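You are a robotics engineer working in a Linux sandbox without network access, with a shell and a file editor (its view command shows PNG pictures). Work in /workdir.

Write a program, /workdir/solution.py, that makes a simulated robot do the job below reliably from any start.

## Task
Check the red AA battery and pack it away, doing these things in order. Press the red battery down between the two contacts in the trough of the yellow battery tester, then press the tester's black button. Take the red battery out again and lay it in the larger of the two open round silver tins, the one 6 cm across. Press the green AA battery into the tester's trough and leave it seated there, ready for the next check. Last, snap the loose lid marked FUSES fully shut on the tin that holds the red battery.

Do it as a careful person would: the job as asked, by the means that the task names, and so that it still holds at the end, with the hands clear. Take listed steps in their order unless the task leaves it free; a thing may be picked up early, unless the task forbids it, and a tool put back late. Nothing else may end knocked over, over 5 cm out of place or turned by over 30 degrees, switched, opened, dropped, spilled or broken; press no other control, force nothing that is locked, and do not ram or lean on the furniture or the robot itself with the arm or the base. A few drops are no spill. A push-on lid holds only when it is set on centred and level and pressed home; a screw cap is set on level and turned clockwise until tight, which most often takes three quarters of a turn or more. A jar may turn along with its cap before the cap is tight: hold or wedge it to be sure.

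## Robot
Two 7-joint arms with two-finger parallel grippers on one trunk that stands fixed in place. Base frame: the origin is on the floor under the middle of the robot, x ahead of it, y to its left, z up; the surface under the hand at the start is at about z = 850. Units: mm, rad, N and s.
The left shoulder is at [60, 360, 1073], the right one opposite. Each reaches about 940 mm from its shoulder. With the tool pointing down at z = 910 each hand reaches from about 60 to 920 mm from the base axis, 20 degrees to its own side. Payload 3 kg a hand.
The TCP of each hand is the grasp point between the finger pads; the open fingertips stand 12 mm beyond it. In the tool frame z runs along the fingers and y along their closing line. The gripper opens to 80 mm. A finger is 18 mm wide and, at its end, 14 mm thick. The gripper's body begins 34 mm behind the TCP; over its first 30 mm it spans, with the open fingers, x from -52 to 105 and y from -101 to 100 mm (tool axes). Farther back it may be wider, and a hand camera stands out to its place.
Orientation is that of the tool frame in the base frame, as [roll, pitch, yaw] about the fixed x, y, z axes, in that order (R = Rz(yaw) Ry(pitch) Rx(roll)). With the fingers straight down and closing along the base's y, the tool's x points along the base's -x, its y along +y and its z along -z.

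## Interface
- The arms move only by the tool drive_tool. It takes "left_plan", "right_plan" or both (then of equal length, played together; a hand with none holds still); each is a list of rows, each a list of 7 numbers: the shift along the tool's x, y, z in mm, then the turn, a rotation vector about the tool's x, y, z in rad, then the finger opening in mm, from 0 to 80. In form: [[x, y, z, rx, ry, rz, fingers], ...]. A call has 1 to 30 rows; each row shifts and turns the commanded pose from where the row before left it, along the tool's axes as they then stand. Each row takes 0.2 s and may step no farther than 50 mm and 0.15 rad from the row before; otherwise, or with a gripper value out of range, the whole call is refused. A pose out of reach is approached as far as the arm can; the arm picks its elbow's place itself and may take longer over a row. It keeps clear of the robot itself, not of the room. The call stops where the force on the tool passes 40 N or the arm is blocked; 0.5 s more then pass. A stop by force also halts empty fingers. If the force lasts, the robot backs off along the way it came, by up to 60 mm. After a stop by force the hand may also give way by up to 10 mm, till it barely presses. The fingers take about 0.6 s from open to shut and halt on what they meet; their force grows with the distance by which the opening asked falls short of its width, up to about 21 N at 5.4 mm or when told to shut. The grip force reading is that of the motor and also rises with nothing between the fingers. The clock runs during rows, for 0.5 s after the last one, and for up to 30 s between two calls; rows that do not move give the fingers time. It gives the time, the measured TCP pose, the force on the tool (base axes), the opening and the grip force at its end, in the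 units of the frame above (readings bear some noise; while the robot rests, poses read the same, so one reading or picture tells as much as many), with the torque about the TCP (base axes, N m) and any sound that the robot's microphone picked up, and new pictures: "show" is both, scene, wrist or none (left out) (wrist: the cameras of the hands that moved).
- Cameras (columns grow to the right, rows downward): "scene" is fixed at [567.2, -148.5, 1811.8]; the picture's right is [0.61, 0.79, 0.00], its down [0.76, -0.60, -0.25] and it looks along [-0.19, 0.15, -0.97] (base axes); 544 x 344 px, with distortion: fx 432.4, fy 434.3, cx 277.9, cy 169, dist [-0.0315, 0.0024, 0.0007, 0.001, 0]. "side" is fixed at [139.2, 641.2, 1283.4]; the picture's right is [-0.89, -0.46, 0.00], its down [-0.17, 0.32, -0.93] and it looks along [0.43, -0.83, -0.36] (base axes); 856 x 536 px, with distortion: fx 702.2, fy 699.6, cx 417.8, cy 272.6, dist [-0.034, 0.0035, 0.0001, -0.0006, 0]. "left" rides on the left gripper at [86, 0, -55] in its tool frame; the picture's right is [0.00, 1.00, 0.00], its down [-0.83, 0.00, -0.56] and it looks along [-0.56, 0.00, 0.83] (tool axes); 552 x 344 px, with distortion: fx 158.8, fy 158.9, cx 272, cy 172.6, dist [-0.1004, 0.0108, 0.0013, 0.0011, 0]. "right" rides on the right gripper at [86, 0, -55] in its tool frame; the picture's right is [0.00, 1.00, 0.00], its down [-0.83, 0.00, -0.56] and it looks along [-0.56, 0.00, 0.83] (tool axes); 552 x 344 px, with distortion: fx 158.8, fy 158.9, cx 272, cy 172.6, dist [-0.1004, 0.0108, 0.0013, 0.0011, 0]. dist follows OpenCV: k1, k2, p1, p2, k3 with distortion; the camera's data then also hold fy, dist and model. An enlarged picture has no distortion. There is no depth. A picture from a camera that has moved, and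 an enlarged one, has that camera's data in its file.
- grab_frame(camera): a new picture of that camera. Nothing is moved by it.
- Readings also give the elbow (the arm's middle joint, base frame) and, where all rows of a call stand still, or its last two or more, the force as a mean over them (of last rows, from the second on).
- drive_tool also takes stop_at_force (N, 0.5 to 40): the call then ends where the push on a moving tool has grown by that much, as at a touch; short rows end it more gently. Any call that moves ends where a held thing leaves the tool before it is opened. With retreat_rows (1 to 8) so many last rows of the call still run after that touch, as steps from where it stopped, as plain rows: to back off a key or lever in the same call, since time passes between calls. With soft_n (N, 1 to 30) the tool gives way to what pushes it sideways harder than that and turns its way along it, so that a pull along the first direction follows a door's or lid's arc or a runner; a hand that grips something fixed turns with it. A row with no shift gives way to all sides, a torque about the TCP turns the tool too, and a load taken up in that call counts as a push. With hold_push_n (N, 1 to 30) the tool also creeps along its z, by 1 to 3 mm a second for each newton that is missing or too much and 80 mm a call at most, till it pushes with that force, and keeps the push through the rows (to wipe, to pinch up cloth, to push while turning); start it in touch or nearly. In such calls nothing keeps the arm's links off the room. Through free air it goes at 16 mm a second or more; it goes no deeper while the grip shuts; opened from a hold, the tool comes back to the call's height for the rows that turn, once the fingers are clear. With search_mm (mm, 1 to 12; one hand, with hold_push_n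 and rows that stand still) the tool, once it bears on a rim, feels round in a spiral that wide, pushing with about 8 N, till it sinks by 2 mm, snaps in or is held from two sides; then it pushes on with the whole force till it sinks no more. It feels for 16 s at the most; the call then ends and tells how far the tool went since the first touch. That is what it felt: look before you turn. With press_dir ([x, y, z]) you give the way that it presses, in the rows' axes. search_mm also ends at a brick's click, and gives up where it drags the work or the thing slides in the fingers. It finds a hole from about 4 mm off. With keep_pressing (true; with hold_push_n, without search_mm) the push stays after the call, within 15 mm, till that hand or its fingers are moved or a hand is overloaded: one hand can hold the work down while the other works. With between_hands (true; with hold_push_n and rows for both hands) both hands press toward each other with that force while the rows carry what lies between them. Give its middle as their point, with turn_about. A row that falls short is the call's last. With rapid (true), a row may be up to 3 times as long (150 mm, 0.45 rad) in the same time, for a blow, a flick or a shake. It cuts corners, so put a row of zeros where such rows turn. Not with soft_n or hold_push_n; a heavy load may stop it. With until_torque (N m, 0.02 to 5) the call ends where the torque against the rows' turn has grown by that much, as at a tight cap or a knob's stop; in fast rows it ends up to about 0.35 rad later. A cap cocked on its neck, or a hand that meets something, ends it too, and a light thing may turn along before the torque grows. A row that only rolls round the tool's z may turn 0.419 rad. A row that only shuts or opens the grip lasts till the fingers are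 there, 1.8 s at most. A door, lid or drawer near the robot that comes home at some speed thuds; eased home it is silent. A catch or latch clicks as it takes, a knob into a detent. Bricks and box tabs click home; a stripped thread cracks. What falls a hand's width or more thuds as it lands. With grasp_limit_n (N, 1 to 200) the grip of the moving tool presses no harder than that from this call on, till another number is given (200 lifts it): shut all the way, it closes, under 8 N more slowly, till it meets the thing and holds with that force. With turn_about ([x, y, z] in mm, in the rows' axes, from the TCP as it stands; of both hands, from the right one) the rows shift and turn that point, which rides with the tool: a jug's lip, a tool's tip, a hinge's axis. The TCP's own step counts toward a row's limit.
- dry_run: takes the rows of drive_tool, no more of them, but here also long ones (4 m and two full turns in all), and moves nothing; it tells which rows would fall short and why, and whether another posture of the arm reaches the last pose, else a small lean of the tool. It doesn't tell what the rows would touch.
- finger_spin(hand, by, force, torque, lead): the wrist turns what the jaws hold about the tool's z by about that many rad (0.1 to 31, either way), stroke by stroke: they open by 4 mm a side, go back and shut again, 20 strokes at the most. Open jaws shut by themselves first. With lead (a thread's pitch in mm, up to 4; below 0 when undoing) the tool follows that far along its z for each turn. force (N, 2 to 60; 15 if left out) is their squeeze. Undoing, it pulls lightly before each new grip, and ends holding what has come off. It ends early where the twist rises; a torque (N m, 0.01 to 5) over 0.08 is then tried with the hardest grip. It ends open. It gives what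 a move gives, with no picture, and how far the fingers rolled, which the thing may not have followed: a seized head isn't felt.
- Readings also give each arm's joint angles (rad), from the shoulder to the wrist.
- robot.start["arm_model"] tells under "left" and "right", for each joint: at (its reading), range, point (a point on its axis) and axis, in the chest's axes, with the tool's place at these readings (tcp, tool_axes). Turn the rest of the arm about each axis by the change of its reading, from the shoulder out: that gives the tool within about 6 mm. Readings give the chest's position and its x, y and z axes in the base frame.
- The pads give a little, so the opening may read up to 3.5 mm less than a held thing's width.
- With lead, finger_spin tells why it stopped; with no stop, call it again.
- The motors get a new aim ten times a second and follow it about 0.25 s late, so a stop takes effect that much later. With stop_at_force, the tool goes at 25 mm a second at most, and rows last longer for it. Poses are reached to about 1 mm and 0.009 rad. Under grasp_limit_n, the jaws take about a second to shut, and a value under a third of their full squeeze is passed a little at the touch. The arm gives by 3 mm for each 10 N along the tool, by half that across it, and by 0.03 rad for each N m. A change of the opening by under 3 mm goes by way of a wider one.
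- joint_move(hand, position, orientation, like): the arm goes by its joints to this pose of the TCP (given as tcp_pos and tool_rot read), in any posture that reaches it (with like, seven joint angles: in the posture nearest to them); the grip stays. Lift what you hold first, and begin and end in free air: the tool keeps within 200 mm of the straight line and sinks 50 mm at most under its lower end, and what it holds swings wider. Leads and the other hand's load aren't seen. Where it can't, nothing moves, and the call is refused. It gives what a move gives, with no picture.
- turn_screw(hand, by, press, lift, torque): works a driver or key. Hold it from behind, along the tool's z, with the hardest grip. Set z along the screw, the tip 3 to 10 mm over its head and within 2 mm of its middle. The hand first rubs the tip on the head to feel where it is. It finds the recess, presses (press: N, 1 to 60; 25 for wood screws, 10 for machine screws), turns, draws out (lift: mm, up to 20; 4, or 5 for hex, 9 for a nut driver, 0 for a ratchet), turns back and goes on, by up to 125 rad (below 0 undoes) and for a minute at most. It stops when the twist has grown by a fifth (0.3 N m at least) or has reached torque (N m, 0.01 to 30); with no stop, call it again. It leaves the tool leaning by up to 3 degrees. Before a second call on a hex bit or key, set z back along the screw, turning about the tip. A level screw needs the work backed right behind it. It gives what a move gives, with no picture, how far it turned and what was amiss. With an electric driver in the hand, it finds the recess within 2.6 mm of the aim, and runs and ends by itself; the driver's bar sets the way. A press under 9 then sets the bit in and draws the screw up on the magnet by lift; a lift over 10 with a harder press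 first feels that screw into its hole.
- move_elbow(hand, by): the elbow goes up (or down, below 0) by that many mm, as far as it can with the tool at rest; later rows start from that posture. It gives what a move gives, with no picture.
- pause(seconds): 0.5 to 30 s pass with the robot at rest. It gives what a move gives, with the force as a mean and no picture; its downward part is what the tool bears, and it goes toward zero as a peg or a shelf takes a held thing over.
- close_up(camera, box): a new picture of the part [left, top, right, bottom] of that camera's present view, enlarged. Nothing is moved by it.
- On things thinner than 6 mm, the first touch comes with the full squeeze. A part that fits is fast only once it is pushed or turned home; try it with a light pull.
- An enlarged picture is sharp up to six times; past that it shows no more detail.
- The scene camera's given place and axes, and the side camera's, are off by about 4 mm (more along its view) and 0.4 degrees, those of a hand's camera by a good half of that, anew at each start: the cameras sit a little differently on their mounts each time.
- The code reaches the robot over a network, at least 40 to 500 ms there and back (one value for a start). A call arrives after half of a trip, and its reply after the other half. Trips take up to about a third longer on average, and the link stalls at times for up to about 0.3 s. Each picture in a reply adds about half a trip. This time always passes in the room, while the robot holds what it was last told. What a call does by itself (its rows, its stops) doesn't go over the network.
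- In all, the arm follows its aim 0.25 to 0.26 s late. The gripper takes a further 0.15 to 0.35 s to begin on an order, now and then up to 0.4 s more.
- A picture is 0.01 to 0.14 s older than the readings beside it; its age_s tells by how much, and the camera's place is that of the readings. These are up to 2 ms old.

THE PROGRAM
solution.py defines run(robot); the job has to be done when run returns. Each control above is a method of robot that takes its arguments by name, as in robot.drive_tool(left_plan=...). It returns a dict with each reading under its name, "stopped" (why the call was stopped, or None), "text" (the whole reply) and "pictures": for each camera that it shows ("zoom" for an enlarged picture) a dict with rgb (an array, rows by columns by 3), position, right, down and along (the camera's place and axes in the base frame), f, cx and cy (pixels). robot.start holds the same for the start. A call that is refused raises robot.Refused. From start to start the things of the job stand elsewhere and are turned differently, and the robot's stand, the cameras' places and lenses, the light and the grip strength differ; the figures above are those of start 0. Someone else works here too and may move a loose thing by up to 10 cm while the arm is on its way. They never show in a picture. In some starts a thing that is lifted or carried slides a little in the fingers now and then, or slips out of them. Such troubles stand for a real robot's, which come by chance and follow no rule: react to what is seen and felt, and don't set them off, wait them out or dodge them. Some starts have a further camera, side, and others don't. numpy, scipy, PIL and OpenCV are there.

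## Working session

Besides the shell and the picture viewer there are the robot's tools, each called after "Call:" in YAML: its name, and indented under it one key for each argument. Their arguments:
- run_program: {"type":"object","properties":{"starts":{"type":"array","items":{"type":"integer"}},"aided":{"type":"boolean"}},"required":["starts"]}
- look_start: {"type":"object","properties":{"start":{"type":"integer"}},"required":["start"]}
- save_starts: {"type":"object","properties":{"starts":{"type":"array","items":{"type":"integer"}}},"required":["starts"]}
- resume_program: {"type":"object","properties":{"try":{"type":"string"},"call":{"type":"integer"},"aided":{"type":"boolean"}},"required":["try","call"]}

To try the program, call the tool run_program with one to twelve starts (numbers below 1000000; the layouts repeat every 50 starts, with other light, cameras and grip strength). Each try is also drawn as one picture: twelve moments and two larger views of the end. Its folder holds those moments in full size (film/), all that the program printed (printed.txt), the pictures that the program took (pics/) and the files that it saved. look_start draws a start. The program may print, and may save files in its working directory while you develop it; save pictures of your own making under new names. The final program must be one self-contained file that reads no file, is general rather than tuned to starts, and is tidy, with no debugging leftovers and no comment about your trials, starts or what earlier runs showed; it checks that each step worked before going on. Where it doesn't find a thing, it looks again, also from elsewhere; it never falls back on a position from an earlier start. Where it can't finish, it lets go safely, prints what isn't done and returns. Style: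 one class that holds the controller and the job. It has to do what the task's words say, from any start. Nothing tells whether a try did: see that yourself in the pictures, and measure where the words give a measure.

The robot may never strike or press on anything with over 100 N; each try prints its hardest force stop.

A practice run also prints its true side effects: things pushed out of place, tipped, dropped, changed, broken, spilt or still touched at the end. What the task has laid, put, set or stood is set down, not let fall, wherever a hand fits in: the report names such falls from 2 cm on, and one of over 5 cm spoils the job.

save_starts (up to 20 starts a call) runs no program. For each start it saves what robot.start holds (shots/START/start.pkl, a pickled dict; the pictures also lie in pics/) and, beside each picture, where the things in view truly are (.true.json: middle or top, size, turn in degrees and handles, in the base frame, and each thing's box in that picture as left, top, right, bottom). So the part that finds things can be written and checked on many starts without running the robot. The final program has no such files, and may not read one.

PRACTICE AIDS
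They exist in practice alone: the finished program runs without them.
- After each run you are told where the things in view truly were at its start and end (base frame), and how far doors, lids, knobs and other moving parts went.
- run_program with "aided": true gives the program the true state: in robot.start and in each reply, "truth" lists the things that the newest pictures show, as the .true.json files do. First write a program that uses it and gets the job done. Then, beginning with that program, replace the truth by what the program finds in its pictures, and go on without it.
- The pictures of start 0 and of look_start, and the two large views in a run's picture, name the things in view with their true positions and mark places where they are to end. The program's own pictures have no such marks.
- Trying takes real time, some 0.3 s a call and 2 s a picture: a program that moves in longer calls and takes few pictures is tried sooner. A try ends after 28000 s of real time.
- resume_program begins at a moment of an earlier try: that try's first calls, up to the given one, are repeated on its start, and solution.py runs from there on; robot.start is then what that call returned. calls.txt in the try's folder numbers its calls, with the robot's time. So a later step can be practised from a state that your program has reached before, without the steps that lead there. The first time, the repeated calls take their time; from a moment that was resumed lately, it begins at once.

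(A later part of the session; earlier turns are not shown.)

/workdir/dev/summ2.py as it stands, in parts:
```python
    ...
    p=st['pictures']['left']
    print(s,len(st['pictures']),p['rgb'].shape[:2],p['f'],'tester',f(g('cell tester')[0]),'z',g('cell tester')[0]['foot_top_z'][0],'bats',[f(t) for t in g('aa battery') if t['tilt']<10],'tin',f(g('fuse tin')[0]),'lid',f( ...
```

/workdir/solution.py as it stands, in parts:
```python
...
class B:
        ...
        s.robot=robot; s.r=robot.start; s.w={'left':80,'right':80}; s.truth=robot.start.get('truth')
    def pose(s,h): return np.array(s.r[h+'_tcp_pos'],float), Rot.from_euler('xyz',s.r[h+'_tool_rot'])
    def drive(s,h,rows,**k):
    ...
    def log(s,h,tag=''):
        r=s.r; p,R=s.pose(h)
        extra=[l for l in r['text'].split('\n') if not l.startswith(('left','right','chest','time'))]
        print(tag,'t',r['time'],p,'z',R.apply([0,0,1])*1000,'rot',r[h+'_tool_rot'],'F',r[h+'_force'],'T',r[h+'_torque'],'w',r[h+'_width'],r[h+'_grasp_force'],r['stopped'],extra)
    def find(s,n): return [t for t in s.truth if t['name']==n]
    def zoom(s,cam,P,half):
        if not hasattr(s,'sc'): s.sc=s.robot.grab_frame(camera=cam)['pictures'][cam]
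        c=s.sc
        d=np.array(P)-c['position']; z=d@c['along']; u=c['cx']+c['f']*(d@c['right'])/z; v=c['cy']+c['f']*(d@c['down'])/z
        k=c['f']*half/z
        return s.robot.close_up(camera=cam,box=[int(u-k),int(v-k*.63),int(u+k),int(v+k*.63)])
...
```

```bash
cd /workdir; cat > dev/tour.py <<'E'
import pickle
import cv2
import numpy as np
from scipy.spatial.transform import Rotation as Rot
np.set_printoptions(precision=1,suppress=True,linewidth=200)
UP=np.array([0,0,1.]); SIDE={'left':1,'right':-1}; NO=np.zeros(3)
def orient(yaw,lean=NO): return Rot.from_rotvec(lean)*Rot.from_euler('xyz',[np.pi,0,np.pi+yaw])
def wrap(a,period=2*np.pi): return (a+period/2)%period-period/2
def project(c,P):
    P=np.asarray(P,float)-c['position']
    z=P@c['along']; x=P@c['right']/z; y=P@c['down']/z
    if 'dist' in c:
        k1,k2,p1,p2,k3=c['dist']; r2=x*x+y*y; s=1+k1*r2+k2*r2**2+k3*r2**3
        x,y=x*s+2*p1*x*y+p2*(r2+2*x*x), y*s+p1*(r2+2*y*y)+2*p2*x*y
    return np.stack([c['cx']+c['f']*x,c['cy']+c.get('fy',c['f'])*y],-1)
MOUNT=np.array([[0,1,0],[-.8275,0,-.5615],[-.5615,0,.8275]])
class Job:
    def __init__(s,robot):
        s.robot=robot; s.r=robot.start; s.w={h:80 for h in SIDE}; s.cmd={}; s.data=[]; s.f=open('log.txt','w'); s.truth={}; s.note(s.r)
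        s.red0=None
        for h in SIDE: s.sync(h)
    def note(s,r):
        for t in r.get('truth') or []:
            n=t['name']
            if n=='aa battery':
                if 'red' not in s.truth: n='red'
                elif 'green' not in s.truth: n='green'
                elif 'blue' not in s.truth and r is s.robot.start: n='blue'
                else:
                    if t['tilt']==13 and t['yaw']==-82 and t['foot_top_z'][0]==848: continue
                    n=s.which(t,r)
            s.truth[n]=t
        for l in r['text'].split('\n'):
            if 'heard' in l: print('   ',l,file=s.f)
    def which(s,t,r):
        L=[u for u in r['truth'] if u['name']=='aa battery' and not(u['tilt']==13 and u['yaw']==-82)]
        if len(L)==2: return 'red' if t is L[0] else 'green'
        still=[n for n in('red','green') if np.linalg.norm(np.subtract(s.truth[n]['centre'],t['centre']))<4]
        return still[0] if still else s.active
    def T(s,n): t=s.truth[n]; return np.array(t.get('centre',t.get('top')),float)
    def log(s,h,tag):
        r=s.r; print(tag,r['time'],s.pose(h)[0],'F',r[h+'_force'],'w',r[h+'_width'],r[h+'_grasp_force'],(r['stopped'] or '')[:110],file=s.f); s.f.flush()
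    def pose(s,h): return np.array(s.r[h+'_tcp_pos'],float),Rot.from_euler('xyz',s.r[h+'_tool_rot'])
    def mid(s,h,p): return np.arctan2(p[1]-360*SIDE[h],p[0]-60)-.79*SIDE[h]
    def near(s,h,p,yaw,period=np.pi): m=s.mid(h,p); return m+wrap(yaw-m,period)
    def sync(s,h):
        p,R=s.pose(h); z=R.apply(UP); a=np.cross(-UP,z); n=np.linalg.norm(a); lean=a*(np.arcsin(n)/n if n>1e-9 else 1)
        x=(Rot.from_rotvec(-lean)*R).apply([1,0,0]); s.cmd[h]=(p,s.near(h,p,np.arctan2(-x[1],-x[0]),2*np.pi),lean)
    def move(s,h,way,w=None,step=45,hold=0,**k):
        w=s.w[h] if w is None else w; s.w[h]=w; rows=[]; a=s.cmd[h]
        for b in way:
            turn=abs(b[1]-a[1])+np.linalg.norm(b[2]-a[2]); n=int(max(1,np.ceil(np.linalg.norm(b[0]-a[0])/step),np.ceil(turn/.145)))
            Rs=[orient(a[1]+(b[1]-a[1])*t,a[2]+(b[2]-a[2])*t) for t in np.linspace(0,1,n+1)]
            rows+=[[*R0.inv().apply((b[0]-a[0])/n),*(R0.inv()*R1).as_rotvec(),w] for R0,R1 in zip(Rs,Rs[1:])]; a=b
        rows=np.array(rows+[[0]*6+[w]]*hold,float).tolist(); s.cmd[h]=a
        for i in range(0,len(rows),30):
            s.r=s.robot.drive_tool(**{h+'_plan':rows[i:i+30]},**k); s.note(s.r)
            if s.r['stopped']: break
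        err=np.linalg.norm(s.pose(h)[0]-a[0])
        if s.r['stopped'] or err>3 or 'hold_push_n' in k:
            if not k: s.log(h,'!! short %.1f'%err+' '+s.r['text'].split('\n')[-1][:150])
            s.sync(h)
        return not s.r['stopped']
    def travel(s,h,p,yaw,lean=NO,w=None,z=925,step=45,**k):
        a=s.cmd[h]; way=[]
        if a[0][2]<z-1: way.append((np.array([*a[0][:2],z]),a[1],a[2]))
        way.append((np.array([p[0],p[1],max(p[2],z)]),yaw,lean))
        if p[2]<z: way.append((np.array(p),yaw,lean))
        return s.move(h,way,w,step,hold=1,**k)
    def shift(s,h,d,w=None,step=20,**k):
        a=s.cmd[h]; return s.move(h,[(a[0]+d,a[1],a[2])],w,step,**k)
    def grip(s,h,w): s.shift(h,NO,w); s.log(h,'grip %s'%w)
    def rec(s,tag,h,pic,r):
        d={k:v for k,v in pic.items() if k!='rgb'}; d['png']=cv2.imencode('.png',pic['rgb'])[1]
        s.data.append(dict(tag=tag,hand=h,pic=d,tcp=s.r[h+'_tcp_pos'],rot=s.r[h+'_tool_rot'],width=s.r[h+'_width'],truth=dict(s.truth)))
    def frame(s,h,tag):
        r=s.robot.grab_frame(camera=h); s.note(r); s.rec(tag,h,r['pictures'][h],r)
    def zoom(s,h,P,half,tag):
        p,R=s.pose(h); c=dict(s.robot.start['pictures'][h]); c['position']=p+R.apply([86,0,-55]); c['right'],c['down'],c['along']=R.apply(MOUNT)
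        a=np.linspace(0,2*np.pi,16); uv=project(c,P+half*np.stack([np.cos(a),np.sin(a),0*a],-1))
        box=[int(v) for v in (*np.maximum(uv.min(0),0),*np.minimum(uv.max(0),[551,343]))]
        r=s.robot.close_up(camera=h,box=box); s.note(r); s.rec(tag,h,r['pictures']['zoom'],r)
    def inhand(s,h,n,tag):
        p,R=s.pose(h); s.zoom(h,p+R.apply([0,0,10]),40,tag); t=s.truth[n]
        print('  inhand',tag,R.inv().apply(s.T(n)-p),t['yaw'],t['tilt'],t['foot_top_z'],'w',s.r[h+'_width'],file=s.f)
        return R.inv().apply(s.T(n)-p)
    def calib(s,h):
        g=SIDE[h]; D=s.T('cell tester trough')+[55,10,12]
        for y,b,t in[(0,-15,(10,40,65)),(-45,0,(-30,30,160)),(-140,12,(-60,15,80)),(-90,-16,(-50,0,60))]:
            s.travel(h,D+[t[0],t[1]*g,t[2]],np.radians(y*g),np.radians([0,b,0]),80); s.zoom(h,D-[15,0,0],70,'calib')
    def park(s,h): s.travel(h,np.array([430,400*SIDE[h],1090.]),0,z=960)
    def pick(s,h,n):
        s.active=n
        for i in range(3):
            c=s.T(n); y=s.near(h,c,np.radians(s.truth[n]['yaw']))
            s.travel(h,np.array([c[0]+20,c[1],950]),s.cmd[h][1] if 0 else 0,w=80); s.zoom(h,c,70,n+' far')
            c=s.T(n); y=s.near(h,c,np.radians(s.truth[n]['yaw']))
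            s.travel(h,np.array([c[0],c[1],905]),y,w=40); s.zoom(h,c,45,n+' hover')
            if np.linalg.norm(c-s.T(n))>3: print('moved',n,c,s.T(n),file=s.f); continue
            s.move(h,[(c+[0,0,8.4],y,NO)],34,step=12); s.grip(h,0); s.inhand(h,n,n+' gripped')
            s.shift(h,UP*40,hold=1); s.inhand(h,n,n+' lifted')
            return
    def insert(s,h,n):
        lean=np.radians([0,-16.4,0]); y=-SIDE[h]*np.pi/2; R=orient(y,lean)
        for i in range(3):
            C=s.T('cell tester trough')+[-.5,0,7.25]
            s.travel(h,C-R.apply(UP)*9.2+UP*30,y,lean,z=905,step=25); s.zoom(h,C+[35,0,0],70,'tester hover'); o=s.inhand(h,n,n+' over trough')
            if np.linalg.norm(o)>25: print('LOST',n,file=s.f); s.frame(h,'lost'); s.pick(h,n); continue
            if np.linalg.norm(s.T('cell tester trough')+[-.5,0,7.25]-C)>3: print('moved tester',file=s.f); continue
            break
        s.move(h,[(C-R.apply([o[0],0,9.2])+UP*14,y,lean)],step=10,hold=1); s.inhand(h,n,n+' low')
        s.shift(h,-UP*16,step=2,stop_at_force=2.5); s.log(h,'insert'); s.shift(h,UP*.8); s.grip(h,19); s.shift(h,-R.apply(UP)*30,step=10)
        s.travel(h,C+UP*45,y,w=0,z=900); s.zoom(h,C+[25,0,0],65,n+' in trough'); print(' ',s.T(n),s.T('cell tester trough'),file=s.f)
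        s.shift(h,-UP*21); s.shift(h,-UP*9,step=2,stop_at_force=5); s.log(h,'press'); s.shift(h,UP*20)
    def button(s,h):
        y=-SIDE[h]*np.pi/2; b=s.T('cell tester test button')+[0,0,3]
        s.travel(h,b+UP*16,y,z=905); s.shift(h,-UP*14,step=2,stop_at_force=6); s.log(h,'button'); s.zoom(h,b+[0,40,-5],45,'needle'); print(' ',s.truth['cell tester test button']['now'],file=s.f)
        s.shift(h,UP*25)
    def extract(s,h):
        s.active='red'; lean=np.radians([0,-16.4,0]); y=-SIDE[h]*np.pi/2; R=orient(y,lean); z=R.apply(UP)
        C=s.T('cell tester trough')+[-.5,0,7.25]
        s.travel(h,C-z*50,y,lean,w=23); s.zoom(h,C+[25,0,0],65,'red in trough lean')
        C=s.T('cell tester trough')+[-.5,0,7.25]; C[1]=s.T('red')[1]
        s.move(h,[(C-z*18,y,lean)],step=10,hold=1); s.shift(h,z*10,step=1.5,stop_at_force=2); s.log(h,'reach'); print('  depth %.1f'%((s.pose(h)[0]+z*12.2-C)@z),file=s.f)
        s.grip(h,0); s.shift(h,UP*26,step=6,hold=1); s.inhand(h,'red','red out')
    def lay(s,h):
        y=-SIDE[h]*.5
        for i in range(3):
            t=s.T('fuse tin'); e=np.array([np.cos(y),np.sin(y),0])
            s.travel(h,t+e*35+UP*48,y,z=910,step=25); s.zoom(h,t+UP*12,55,'tin with battery far'); o=s.inhand(h,'red','red near tin')
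            if np.linalg.norm(o)>25: print('LOST red',file=s.f); s.frame(h,'lost'); s.pick(h,'red'); continue
            if np.linalg.norm(s.T('fuse tin')-t)>3: print('moved tin',t,s.T('fuse tin'),file=s.f); continue
            break
        R=orient(y); s.move(h,[(t-R.apply([o[0],0,0])+UP*38,y,NO)],step=15,hold=1); s.zoom(h,t+UP*12,45,'tin with battery near'); s.inhand(h,'red','red over tin')
        s.shift(h,-UP*36,step=3,stop_at_force=2.5); s.log(h,'lay'); s.grip(h,20); s.shift(h,UP*30,step=10); s.travel(h,t+e*40+UP*70,y,w=80); s.zoom(h,t+UP*12,50,'red in tin'); print(' ',s.T('red'),s.T('fuse tin'),file=s.f)
    def lid(s,h):
        y=0
        for k in range(3):
            for i in range(3):
                c=s.T('fuse tin lid'); s.travel(h,np.array([c[0],c[1],915]),y,w=80); s.zoom(h,c+UP*5,55,'lid hover')
                if np.linalg.norm(s.T('fuse tin lid')-c)<3: break
                print('moved lid',c,s.T('fuse tin lid'),file=s.f)
            s.move(h,[(np.array([c[0],c[1],864.5]),y,NO)],step=12); s.grip(h,0); s.inhand(h,'fuse tin lid','lid gripped')
            s.shift(h,UP*42,step=12,hold=1); s.inhand(h,'fuse tin lid','lid lifted')
            e=np.array([-1.,0,0])
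            for i in range(3):
                t=s.T('fuse tin'); s.travel(h,t-e*40+UP*45,y,z=906,step=25); s.zoom(h,t+UP*12,55,'tin with lid far'); o=s.inhand(h,'fuse tin lid','lid near tin')
                if np.linalg.norm(s.T('fuse tin')-t)<3: break
                print('moved tin',t,s.T('fuse tin'),file=s.f)
            if np.linalg.norm(o)<25: break
            print('LOST lid',file=s.f); s.frame(h,'lost')
        t=t+UP*12; ax=np.cross(UP,e); R=orient(y)
        def pose(off,phi,depth):
            return t+e*(30.5+off)-UP*depth+Rot.from_rotvec(ax*phi).apply(-e*30.5+UP*5.5-R.apply(o)),y,ax*phi
        phi=np.radians(10)
        s.move(h,[pose(6,phi,-10)],step=15,hold=1); s.zoom(h,t,50,'tin with lid near'); s.inhand(h,'fuse tin lid','lid over tin')
        s.move(h,[pose(6,phi,3.2),pose(-3,phi,3.2)]+[pose(-3-4*u,phi*(1-u),3.2+u) for u in np.linspace(0,1,8)[1:]],step=2,stop_at_force=4); s.log(h,'hook')
        s.shift(h,-UP*10,step=2,stop_at_force=4); s.log(h,'seat'); p=s.cmd[h][0]; s.grip(h,80); s.travel(h,p+UP*45,y,z=900); s.zoom(h,p-UP*5,50,'lid on')
        t=s.T('fuse tin lid'); s.travel(h,np.array([t[0],t[1],894]),y,w=0,z=894); s.shift(h,-UP*10,step=2,stop_at_force=3); s.log(h,'top')
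        s.shift(h,NO,hold=14,hold_push_n=22); s.log(h,'pressed'); s.shift(h,UP*25); s.sync(h); s.travel(h,t+UP*60,y,w=80); s.zoom(h,t,50,'closed')
        print(' ',s.T('fuse tin lid'),s.truth['fuse tin lid']['foot_top_z'],s.T('fuse tin'),file=s.f)
    def run(s):
        s.active='red'
        s.park('right'); s.frame('right','park'); s.calib('left'); s.frame('left','wide'); s.pick('left','red'); s.insert('left','red'); s.button('left'); s.park('left'); s.frame('left','park')
        s.calib('right'); s.frame('right','wide')
        for n,z in(('fuse tin',12),('fuse tin lid',5)):
            c=s.T(n); s.travel('right',np.array([min(c[0]+40,800),c[1],950]),0); s.zoom('right',c+UP*z,70,n+' far')
        s.extract('right'); s.lay('right'); s.pick('right','green'); s.insert('right','green'); s.lid('right'); s.park('right')
def run(robot):
    j=Job(robot)
    try: j.run()
    finally: pickle.dump(j.data,open('data.pkl','wb')); j.f.close()
E
cp dev/tour.py solution.py
```

```text
(no output)
```

Call:
run_program:
  starts: [1,2]
  aided: true

```text
start 1: the program ran to its end; ended at 144 s after 119 calls; force stops 0; side effects: none; picture: runs/013_start1/film.png
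truly, at the start (base frame, mm): aa battery middle [621.0, 229.0, 857.0], turned 133.0 degrees; cell tester trough top [611.0, 70.0, 862.0], turned -90.0 degrees; cell tester test button middle [665.0, 39.0, 876.0], slid to -0.0 (shut 0.0, open 5.0); fuse tin middle [587.0, -325.0, 862.0], turned 63.0 degrees; aa battery middle [574.0, -14.0, 857.0], turned -151.0 degrees; cell tester spring contact middle [611.0, 100.0, 869.0], slid to -0.0 (shut 0.0, open 1.0); cell tester middle [644.0, 70.0, 862.0], turned -90.0 degrees; aa battery middle [737.0, 350.0, 857.0], turned -82.0 degrees; fuse tin lid middle [590.0, -210.0, 856.0], turned -90.0 degrees; kitchen scale tare button middle [764.0, -5.0, 869.0], slid to -0.0 (shut 0.0, open 2.0); kitchen scale middle [850.0, 50.0, 859.0], turned -90.0 degrees; steel parts dish middle [925.0, 235.0, 871.0], turned -90.0 degrees; screw tin lid middle [880.0, 375.0, 867.0], turned -90.0 degrees; pick-up magnet middle [740.0, -80.0, 872.0], turned -90.0 degrees; screw tin middle [880.0, 375.0, 861.0], turned -90.0 degrees
truly, at the end (base frame, mm): aa battery middle [595.0, -322.0, 861.0], turned 31.0 degrees; cell tester trough top [613.0, 69.0, 862.0], turned -90.0 degrees; cell tester test button middle [667.0, 38.0, 876.0], slid to -0.0 (shut 0.0, open 5.0); fuse tin middle [596.0, -323.0, 862.0], turned 65.0 degrees; aa battery middle [613.0, 69.0, 869.0], turned -90.0 degrees; fuse tin lid middle [596.0, -323.0, 870.0], turned -90.0 degrees; aa battery middle [737.0, 350.0, 857.0], turned -82.0 degrees; cell tester spring contact middle [613.0, 98.0, 869.0], slid to -0.0 (shut 0.0, open 1.0)
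truly, parts that move: cell tester test button slides from 0 (shut) to 5 (open) mm: -0 at the start, -0 to 3.4 on the way, -0 at the end; cell tester spring contact slides from 0 (shut) to 1 (open) mm: -0 at the start, -0 to 0.2 on the way, -0 at the end; kitchen scale tare button slides from 0 (shut) to 2 (open) mm: -0 at the start, -0 to -0 on the way, -0 at the end; cell tester plunger contact slides from 0 (shut) to 7 (open) mm: 0 at the start, 0 to 5.2 on the way, 0 at the end; blue binder clip jaw turns from 0 (shut) to 38 (open) degrees: -0 at the start, -0 to -0 on the way, -0 at the end

start 2: the program ran to its end; ended at 150 s after 119 calls; force stops 0; side effects: none; picture: runs/013_start2/film.png
truly, at the start (base frame, mm): aa battery middle [623.0, 246.0, 857.0], turned 123.0 degrees; cell tester trough top [661.0, 20.0, 862.0], turned -90.0 degrees; cell tester test button middle [715.0, -11.0, 876.0], slid to -0.0 (shut 0.0, open 5.0); fuse tin middle [529.0, -196.0, 862.0], turned -115.0 degrees; aa battery middle [582.0, -45.0, 857.0], turned 102.0 degrees; fuse tin lid middle [640.0, -260.0, 856.0], turned -90.0 degrees; cell tester spring contact middle [661.0, 50.0, 869.0], slid to -0.0 (shut 0.0, open 1.0); cell tester middle [694.0, 20.0, 862.0], turned -90.0 degrees; pick-up magnet middle [790.0, -130.0, 872.0], turned -90.0 degrees; kitchen scale tare button middle [814.0, -55.0, 869.0], slid to -0.0 (shut 0.0, open 2.0); aa battery middle [787.0, 300.0, 857.0], turned -82.0 degrees; silver disc tin middle [887.0, -478.0, 871.0], turned -90.0 degrees; kitchen scale middle [900.0, 0.0, 859.0], turned -90.0 degrees
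truly, at the end (base frame, mm): aa battery middle [538.0, -196.0, 861.0], turned 28.0 degrees; cell tester trough top [662.0, 20.0, 862.0], turned -90.0 degrees; cell tester test button middle [715.0, -11.0, 876.0], slid to -0.0 (shut 0.0, open 5.0); fuse tin middle [537.0, -195.0, 862.0], turned -116.0 degrees; aa battery middle [660.0, 22.0, 869.0], turned 89.0 degrees; fuse tin lid middle [538.0, -195.0, 871.0], turned -90.0 degrees; aa battery middle [787.0, 300.0, 857.0], turned -82.0 degrees
truly, parts that move: cell tester test button slides from 0 (shut) to 5 (open) mm: -0 at the start, -0 to 3.3 on the way, -0 at the end; cell tester spring contact slides from 0 (shut) to 1 (open) mm: -0 at the start, -0 to 0.2 on the way, -0 at the end; kitchen scale tare button slides from 0 (shut) to 2 (open) mm: -0 at the start, -0 to -0 on the way, -0 at the end; cell tester plunger contact slides from 0 (shut) to 7 (open) mm: 0 at the start, 0 to 5.2 on the way, 0 at the end
```

```bash
cd /workdir; for d in $(ls -d runs/* | tail -2); do echo $d; cat $d/log.txt | cut -c1-130; done
```

```text
runs/013_start1
!! short 4.9 chest axes: [[1.0, -0.0001, 0.0], [0.0001, 1.0, 0.0], [0.0, 0.0, 1.0]] 3.2 [679.1 123.5 937.7] F [0.0, 0.8, 0.4] w 80
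!! short 4.3 chest axes: [[1.0, 0.0, 0.0], [0.0, 1.0, 0.0], [0.0, 0.0, 1.0]] 5.9 [ 632.7  107.4 1033.1] F [0.3, -0.6, 0.4] w 80.2 
!! short 3.6 chest axes: [[1.0, 0.0, 0.0], [0.0, 1.0, 0.0], [0.0, 0.0, 1.0]] 12.4 [615.6  79.  937.4] F [-0.3, 0.1, 0.4] w 80.2 0.
grip 0 21.4 [621.9 229.5 863.4] F [0.2, -0.4, -0.2] w 13.2 35.6 
  inhand red gripped [0.3 0.4 6.4] 133.0 1 [850.0, 865.0] w 13.2
  inhand red lifted [ 0.9 -0.   6.1] 133.0 1 [890.0, 905.0] w 13.2
!! short 4.2 chest axes: [[1.0, -0.0001, 0.0], [0.0001, 1.0, 0.0], [0.0, 0.0, 1.0]] 25.4 [606.9  71.3 904.2] F [0.2, -0.2, 0.4] w 
  inhand red over trough [0.7 0.3 6.5] 90.0 17 [889.0, 907.0] w 13.2
  inhand red low [0.4 0.4 5.8] 90.0 17 [878.0, 896.0] w 13.2
insert 29.4 [609.6  67.8 881.6] F [0.2, 0.0, 0.0] w 13.2 35.8 stopped in row 8 (left hand): the force on the tool changed by as mu
grip 19 31.4 [609.7  68.2 882.6] F [0.0, 0.1, -0.6] w 19.2 0.1 
  [614.  68. 869.] [612.  70. 862.]
press 37.1 [610.3  69.8 888.3] F [0.1, -0.3, 0.7] w 0.0 26.2 stopped in row 5 (left hand): the force on the tool changed by as muc
    heard: click, click
button 41.5 [666.2  39.  888.5] F [-1.2, -0.6, 1.8] w 0.0 26.7 stopped in row 7 (left hand): the force on the tool changed by as m
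  3.4
!! short 3.1 chest axes: [[1.0, 0.0002, -0.0001], [-0.0002, 1.0, 0.0001], [0.0001, -0.0001, 1.0]] 46.1 [ 428.3  398.7 1092.2] F [0
!! short 3.9 chest axes: [[1.0, -0.0001, 0.0], [0.0001, 1.0, -0.0001], [0.0, 0.0001, 1.0]] 62.6 [ 625.1 -328.2  948.8] F [-0.1, -0
!! short 4.8 chest axes: [[1.0, 0.0, 0.0], [0.0, 1.0, 0.0], [0.0, 0.0, 1.0]] 68.0 [598.5  73.2 914.9] F [-0.4, 0.2, 0.1] w 22.8 0.
reach 71.5 [609.4  71.  881.1] F [-0.6, 0.8, 0.3] w 22.8 0.1 stopped in row 6 (right hand): the force on the tool changed by as mu
  depth -0.0
grip 0 72.5 [609.3  71.  881.1] F [-1.3, -0.5, 0.0] w 13.1 36.5 
  inhand red out [-0.   0.1 12.5] 90.0 12 [887.0, 904.0] w 13.1
  inhand red near tin [-0.8  0.6 13.1] 29.0 28 [888.0, 907.0] w 13.1
  inhand red over tin [ 0.  -0.  12.3] 29.0 28 [879.0, 899.0] w 13.1
lay 83.6 [ 587.2 -325.2  873.7] F [-0.7, -0.2, 0.1] w 13.1 35.8 stopped in row 11 (right hand): the force on the tool changed by a
grip 20 84.9 [ 587.2 -325.2  873.7] F [-0.5, 0.1, -0.8] w 20.1 0.0 
  [ 586. -324.  861.] [ 587. -325.  862.]
!! short 3.2 chest axes: [[1.0, 0.0001, -0.0001], [-0.0001, 1.0, -0.0001], [0.0001, 0.0001, 1.0]] 89.8 [593.  -11.  950.6] F [-0.2
!! short 4.0 chest axes: [[1.0, 0.0, 0.0], [0.0, 1.0, 0.0], [0.0, 0.0, 1.0]] 91.8 [576.  -17.4 904.2] F [0.5, 0.7, 0.4] w 39.9 0.0
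grip 0 94.7 [574.5 -13.8 867.3] F [-0.7, 0.2, -0.1] w 12.9 36.0 
  inhand green gripped [ 0.5  0.1 10.3] -151.0 1 [850.0, 865.0] w 12.9
!! short 3.0 chest axes: [[1.0, 0.0, 0.0], [0.0, 1.0, 0.0], [0.0, 0.0, 1.0]] 96.0 [576.4 -14.9 907. ] F [0.3, 0.8, 0.0] w 12.9 36.
  inhand green lifted [ 0.3  0.1 10. ] -151.0 1 [890.0, 905.0] w 12.9
!! short 3.1 chest axes: [[1.0, 0.0, 0.0], [0.0, 1.0, 0.0], [0.0, 0.0, 1.0]] 99.1 [607.3  70.3 907. ] F [0.3, -1.0, -0.2] w 12.9 3
  inhand green over trough [ 0.3  0.6 11.3] -90.0 16 [887.0, 906.0] w 12.9
  inhand green low [ 0.4 -0.5 10.8] -90.0 16 [872.0, 891.0] w 12.9
insert 103.1 [608.7  69.3 880.7] F [-0.2, 0.0, -0.1] w 12.9 36.2 stopped in row 8 (right hand): the force on the tool changed by a
grip 19 105.1 [609.6  69.3 881.5] F [0.3, 0.0, 0.6] w 18.8 0.1 
  [613.  69. 869.] [613.  69. 862.]
press 110.5 [613.8  67.6 888.5] F [-0.1, 0.2, 0.6] w 0.1 28.2 stopped in row 4 (right hand): the force on the tool changed by as m
grip 0 118.4 [ 589.1 -208.9  863.9] F [-0.4, 0.0, 0.2] w 62.4 35.7 
  inhand lid gripped [-0.9 -0.1  7.9] -90.0 0 [850.0, 861.0] w 62.4
  inhand lid lifted [-0.7  0.1  8.2] -90.0 0 [891.0, 903.0] w 62.3
  inhand lid near tin [-1.1 -0.5  8.2] -90.0 0 [895.0, 907.0] w 62.3
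  inhand lid over tin [-0.3  0.   8.6] -90.0 10 [883.0, 906.0] w 62.3
hook 128.9 [ 592.3 -323.4  884.5] F [0.4, -0.4, -0.3] w 62.3 35.5 
seat 130.4 [ 592.7 -323.3  879.2] F [0.4, 0.4, 0.0] w 62.3 36.0 stopped in row 5 (right hand): the force on the tool changed by as
grip 80 131.7 [ 592.8 -323.3  879.1] F [0.0, 0.0, -0.6] w 80.1 0.0 
top 136.2 [ 593.1 -323.1  888.5] F [-0.2, 0.3, 0.9] w 0.1 27.0 stopped in row 5 (right hand): the force on the tool changed by as 
    heard: snap
pressed 139.8 [ 595.4 -322.9  886.9] F [-0.9, 0.9, 21.6] w 0.1 26.6 
!! short 9.7 chest axes: [[1.0, 0.0, 0.0], [0.0, 1.0, 0.0001], [0.0, -0.0001, 1.0]] 140.8 [ 592.3 -323.5  902.7] F [0.0, -0.8, -0.
  [ 596. -323.  870.] [864.0, 875.0] [ 596. -323.  862.]
!! short 4.3 chest axes: [[1.0, -0.0002, 0.0], [0.0002, 1.0, 0.0], [0.0, 0.0, 1.0]] 144.4 [ 434.  -399.  1088.8] F [-0.1, -0.6, -0
runs/013_start2
!! short 4.1 chest axes: [[1.0, -0.0001, -0.0001], [0.0001, 1.0, 0.0], [0.0001, 0.0, 1.0]] 3.9 [728.8  67.1 939.7] F [-0.8, 0.5, -
!! short 5.0 chest axes: [[1.0, 0.0, 0.0], [0.0, 1.0, 0.0], [0.0, 0.0, 1.0]] 6.5 [ 682.1   63.  1033.3] F [1.3, 0.2, -0.1] w 80.1 
grip 0 22.9 [624.1 247.  864.3] F [-0.4, -0.4, -0.7] w 13.3 23.5 
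  inhand red gripped [ 0.1 -0.1  7.3] 123.0 1 [850.0, 865.0] w 13.3
  inhand red lifted [ 0.  -0.   7.6] 123.0 1 [889.0, 904.0] w 13.3
  inhand red over trough [ 0.5 -0.1  7.6] 90.0 17 [892.0, 910.0] w 13.3
  inhand red low [ 0.2 -0.2  6.7] 90.0 17 [876.0, 894.0] w 13.3
insert 31.5 [657.4  18.7 880.6] F [0.6, 0.3, 0.7] w 13.3 23.4 stopped in row 8 (left hand): the force on the tool changed by as mu
grip 19 33.9 [657.6  19.6 881.7] F [-0.3, -0.4, -0.8] w 19.5 0.0 
  [660.  20. 869.] [662.  20. 862.]
press 39.8 [661.6  19.9 888.3] F [0.1, -0.6, 0.4] w 0.0 16.1 stopped in row 5 (left hand): the force on the tool changed by as muc
    heard: click, click
button 44.1 [714.2 -11.3 888.3] F [0.8, -0.1, 2.9] w 0.0 15.8 stopped in row 7 (left hand): the force on the tool changed by as mu
  3.2
!! short 3.1 chest axes: [[1.0, 0.0, -0.0001], [0.0, 1.0, 0.0], [0.0001, 0.0, 1.0]] 45.4 [713.9 -11.2 910.2] F [-0.1, -0.9, 0.5] w
!! short 6.7 chest axes: [[1.0, 0.0001, 0.0], [-0.0001, 1.0, -0.0001], [0.0, 0.0001, 1.0]] 49.2 [ 429.8  404.6 1094.8] F [0.1, -0.
!! short 3.3 chest axes: [[1.0, 0.0001, 0.0], [-0.0001, 1.0, 0.0], [0.0, 0.0, 1.0]] 52.9 [723.9  -9.1 938.2] F [-0.4, -0.2, 0.2] w
!! short 4.1 chest axes: [[1.0, 0.0, 0.0], [0.0, 1.0, 0.0], [0.0, 0.0, 1.0]] 68.0 [ 678.8 -262.6  952.9] F [-0.3, 0.0, 0.0] w 80.1
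!! short 3.8 chest axes: [[1.0, 0.0, 0.0], [0.0, 1.0, 0.0], [0.0, 0.0, 1.0]] 73.8 [659.8  24.6 887.2] F [-0.6, -0.3, -0.1] w 23.0 
reach 75.4 [661.2  24.5 881.9] F [-0.3, 0.7, -0.2] w 23.0 0.0 stopped in row 5 (right hand): the force on the tool changed by as m
  depth -0.0
grip 0 76.6 [659.9  24.8 881.9] F [-0.3, 0.4, 0.0] w 12.8 23.2 
  inhand red out [ 1.7 -0.3 13.3] 90.0 7 [888.0, 904.0] w 12.8
  inhand red near tin [ 1.9  0.6 12.4] 29.0 9 [888.0, 905.0] w 12.8
  inhand red over tin [ 3.  -0.3 13.4] 29.0 9 [879.0, 896.0] w 12.8
lay 87.2 [ 530.1 -195.2  874.1] F [0.1, -0.1, 0.7] w 12.8 23.3 stopped in row 11 (right hand): the force on the tool changed by as
grip 20 88.7 [ 529.3 -194.6  874.2] F [0.1, -0.5, -0.5] w 19.7 0.0 
  [ 529. -197.  861.] [ 529. -195.  862.]
!! short 4.6 chest axes: [[1.0, 0.0001, 0.0], [-0.0001, 1.0, 0.0], [0.0, 0.0, 1.0]] 93.2 [602.6 -46.1 945.6] F [0.5, 0.3, -0.3] w 
!! short 4.5 chest axes: [[1.0, 0.0, 0.0], [0.0, 1.0, 0.0], [0.0, 0.0, 1.0]] 97.1 [582.6 -46.7 909.1] F [1.4, 0.5, -0.1] w 39.7 0.
grip 0 100.0 [582.8 -42.7 864.8] F [1.2, 0.7, 0.1] w 13.4 22.2 
  inhand green gripped [1.3 0.1 7.8] 102.0 0 [850.0, 865.0] w 13.4
!! short 6.0 chest axes: [[1.0, 0.0, 0.0], [0.0, 1.0, 0.0], [0.0, 0.0, 1.0]] 101.4 [579.8 -42.4 900.4] F [0.3, 0.3, -0.9] w 13.4 2
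  inhand green lifted [1.6 0.2 7.4] 102.0 0 [886.0, 900.0] w 13.4
!! short 4.8 chest axes: [[1.0, 0.0001, 0.0001], [-0.0001, 1.0, 0.0], [-0.0001, 0.0, 1.0]] 103.7 [661.2  17.8 911.7] F [-1.0, -0.7
  inhand green over trough [1.8 0.5 7.9] 90.0 17 [895.0, 914.0] w 13.4
  inhand green low [1.8 0.4 7.3] 90.0 17 [875.0, 893.0] w 13.4
insert 108.0 [657.9  23.6 880.8] F [-0.2, 0.0, -0.8] w 13.4 22.9 stopped in row 8 (right hand): the force on the tool changed by a
grip 19 110.1 [658.7  23.2 881.8] F [0.8, 0.4, -0.2] w 19.5 0.1 
  [661.  22. 869.] [662.  20. 862.]
press 116.0 [663.4  20.2 888.3] F [-0.4, -1.3, -0.5] w 0.0 16.4 stopped in row 5 (right hand): the force on the tool changed by as
!! short 3.6 chest axes: [[1.0, 0.0, 0.0], [0.0, 1.0, 0.0], [0.0, 0.0, 1.0]] 120.2 [ 637.6 -259.   917.5] F [0.4, -0.4, -0.2] w 80
grip 0 123.9 [ 638.6 -261.9  864.2] F [1.0, 0.0, 0.2] w 62.7 22.7 
  inhand lid gripped [-1.4 -0.1  8.2] -90.0 0 [850.0, 861.0] w 62.7
  inhand lid lifted [-1.5  0.   8.9] -90.0 0 [891.0, 902.0] w 62.7
  inhand lid near tin [-0.8 -0.6  8. ] -90.0 0 [893.0, 904.0] w 62.7
  inhand lid over tin [-1.1  0.2  8. ] -90.0 10 [883.0, 905.0] w 62.7
hook 134.8 [ 534.3 -195.6  882.4] F [-0.4, 0.7, -0.3] w 62.7 22.7 
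seat 136.3 [ 535.4 -196.1  879. ] F [0.1, -0.1, 0.7] w 62.7 22.9 stopped in row 4 (right hand): the force on the tool changed by a
    heard: snap
grip 80 137.5 [ 535.4 -196.1  879. ] F [-1.0, 0.0, -0.5] w 80.3 0.0 
top 141.7 [ 536.5 -197.   888.8] F [0.0, -0.4, 1.0] w 0.1 16.2 stopped in row 5 (right hand): the force on the tool changed by as 
pressed 145.3 [ 537.8 -195.6  888.1] F [-1.9, -1.8, 22.4] w 0.1 16.2 
!! short 11.0 chest axes: [[1.0, 0.0, -0.0001], [0.0, 1.0, 0.0001], [0.0001, -0.0001, 1.0]] 146.3 [ 535.5 -196.2  902.4] F [-0.8, 
  [ 538. -195.  871.] [865.0, 876.0] [ 537. -195.  862.]
```

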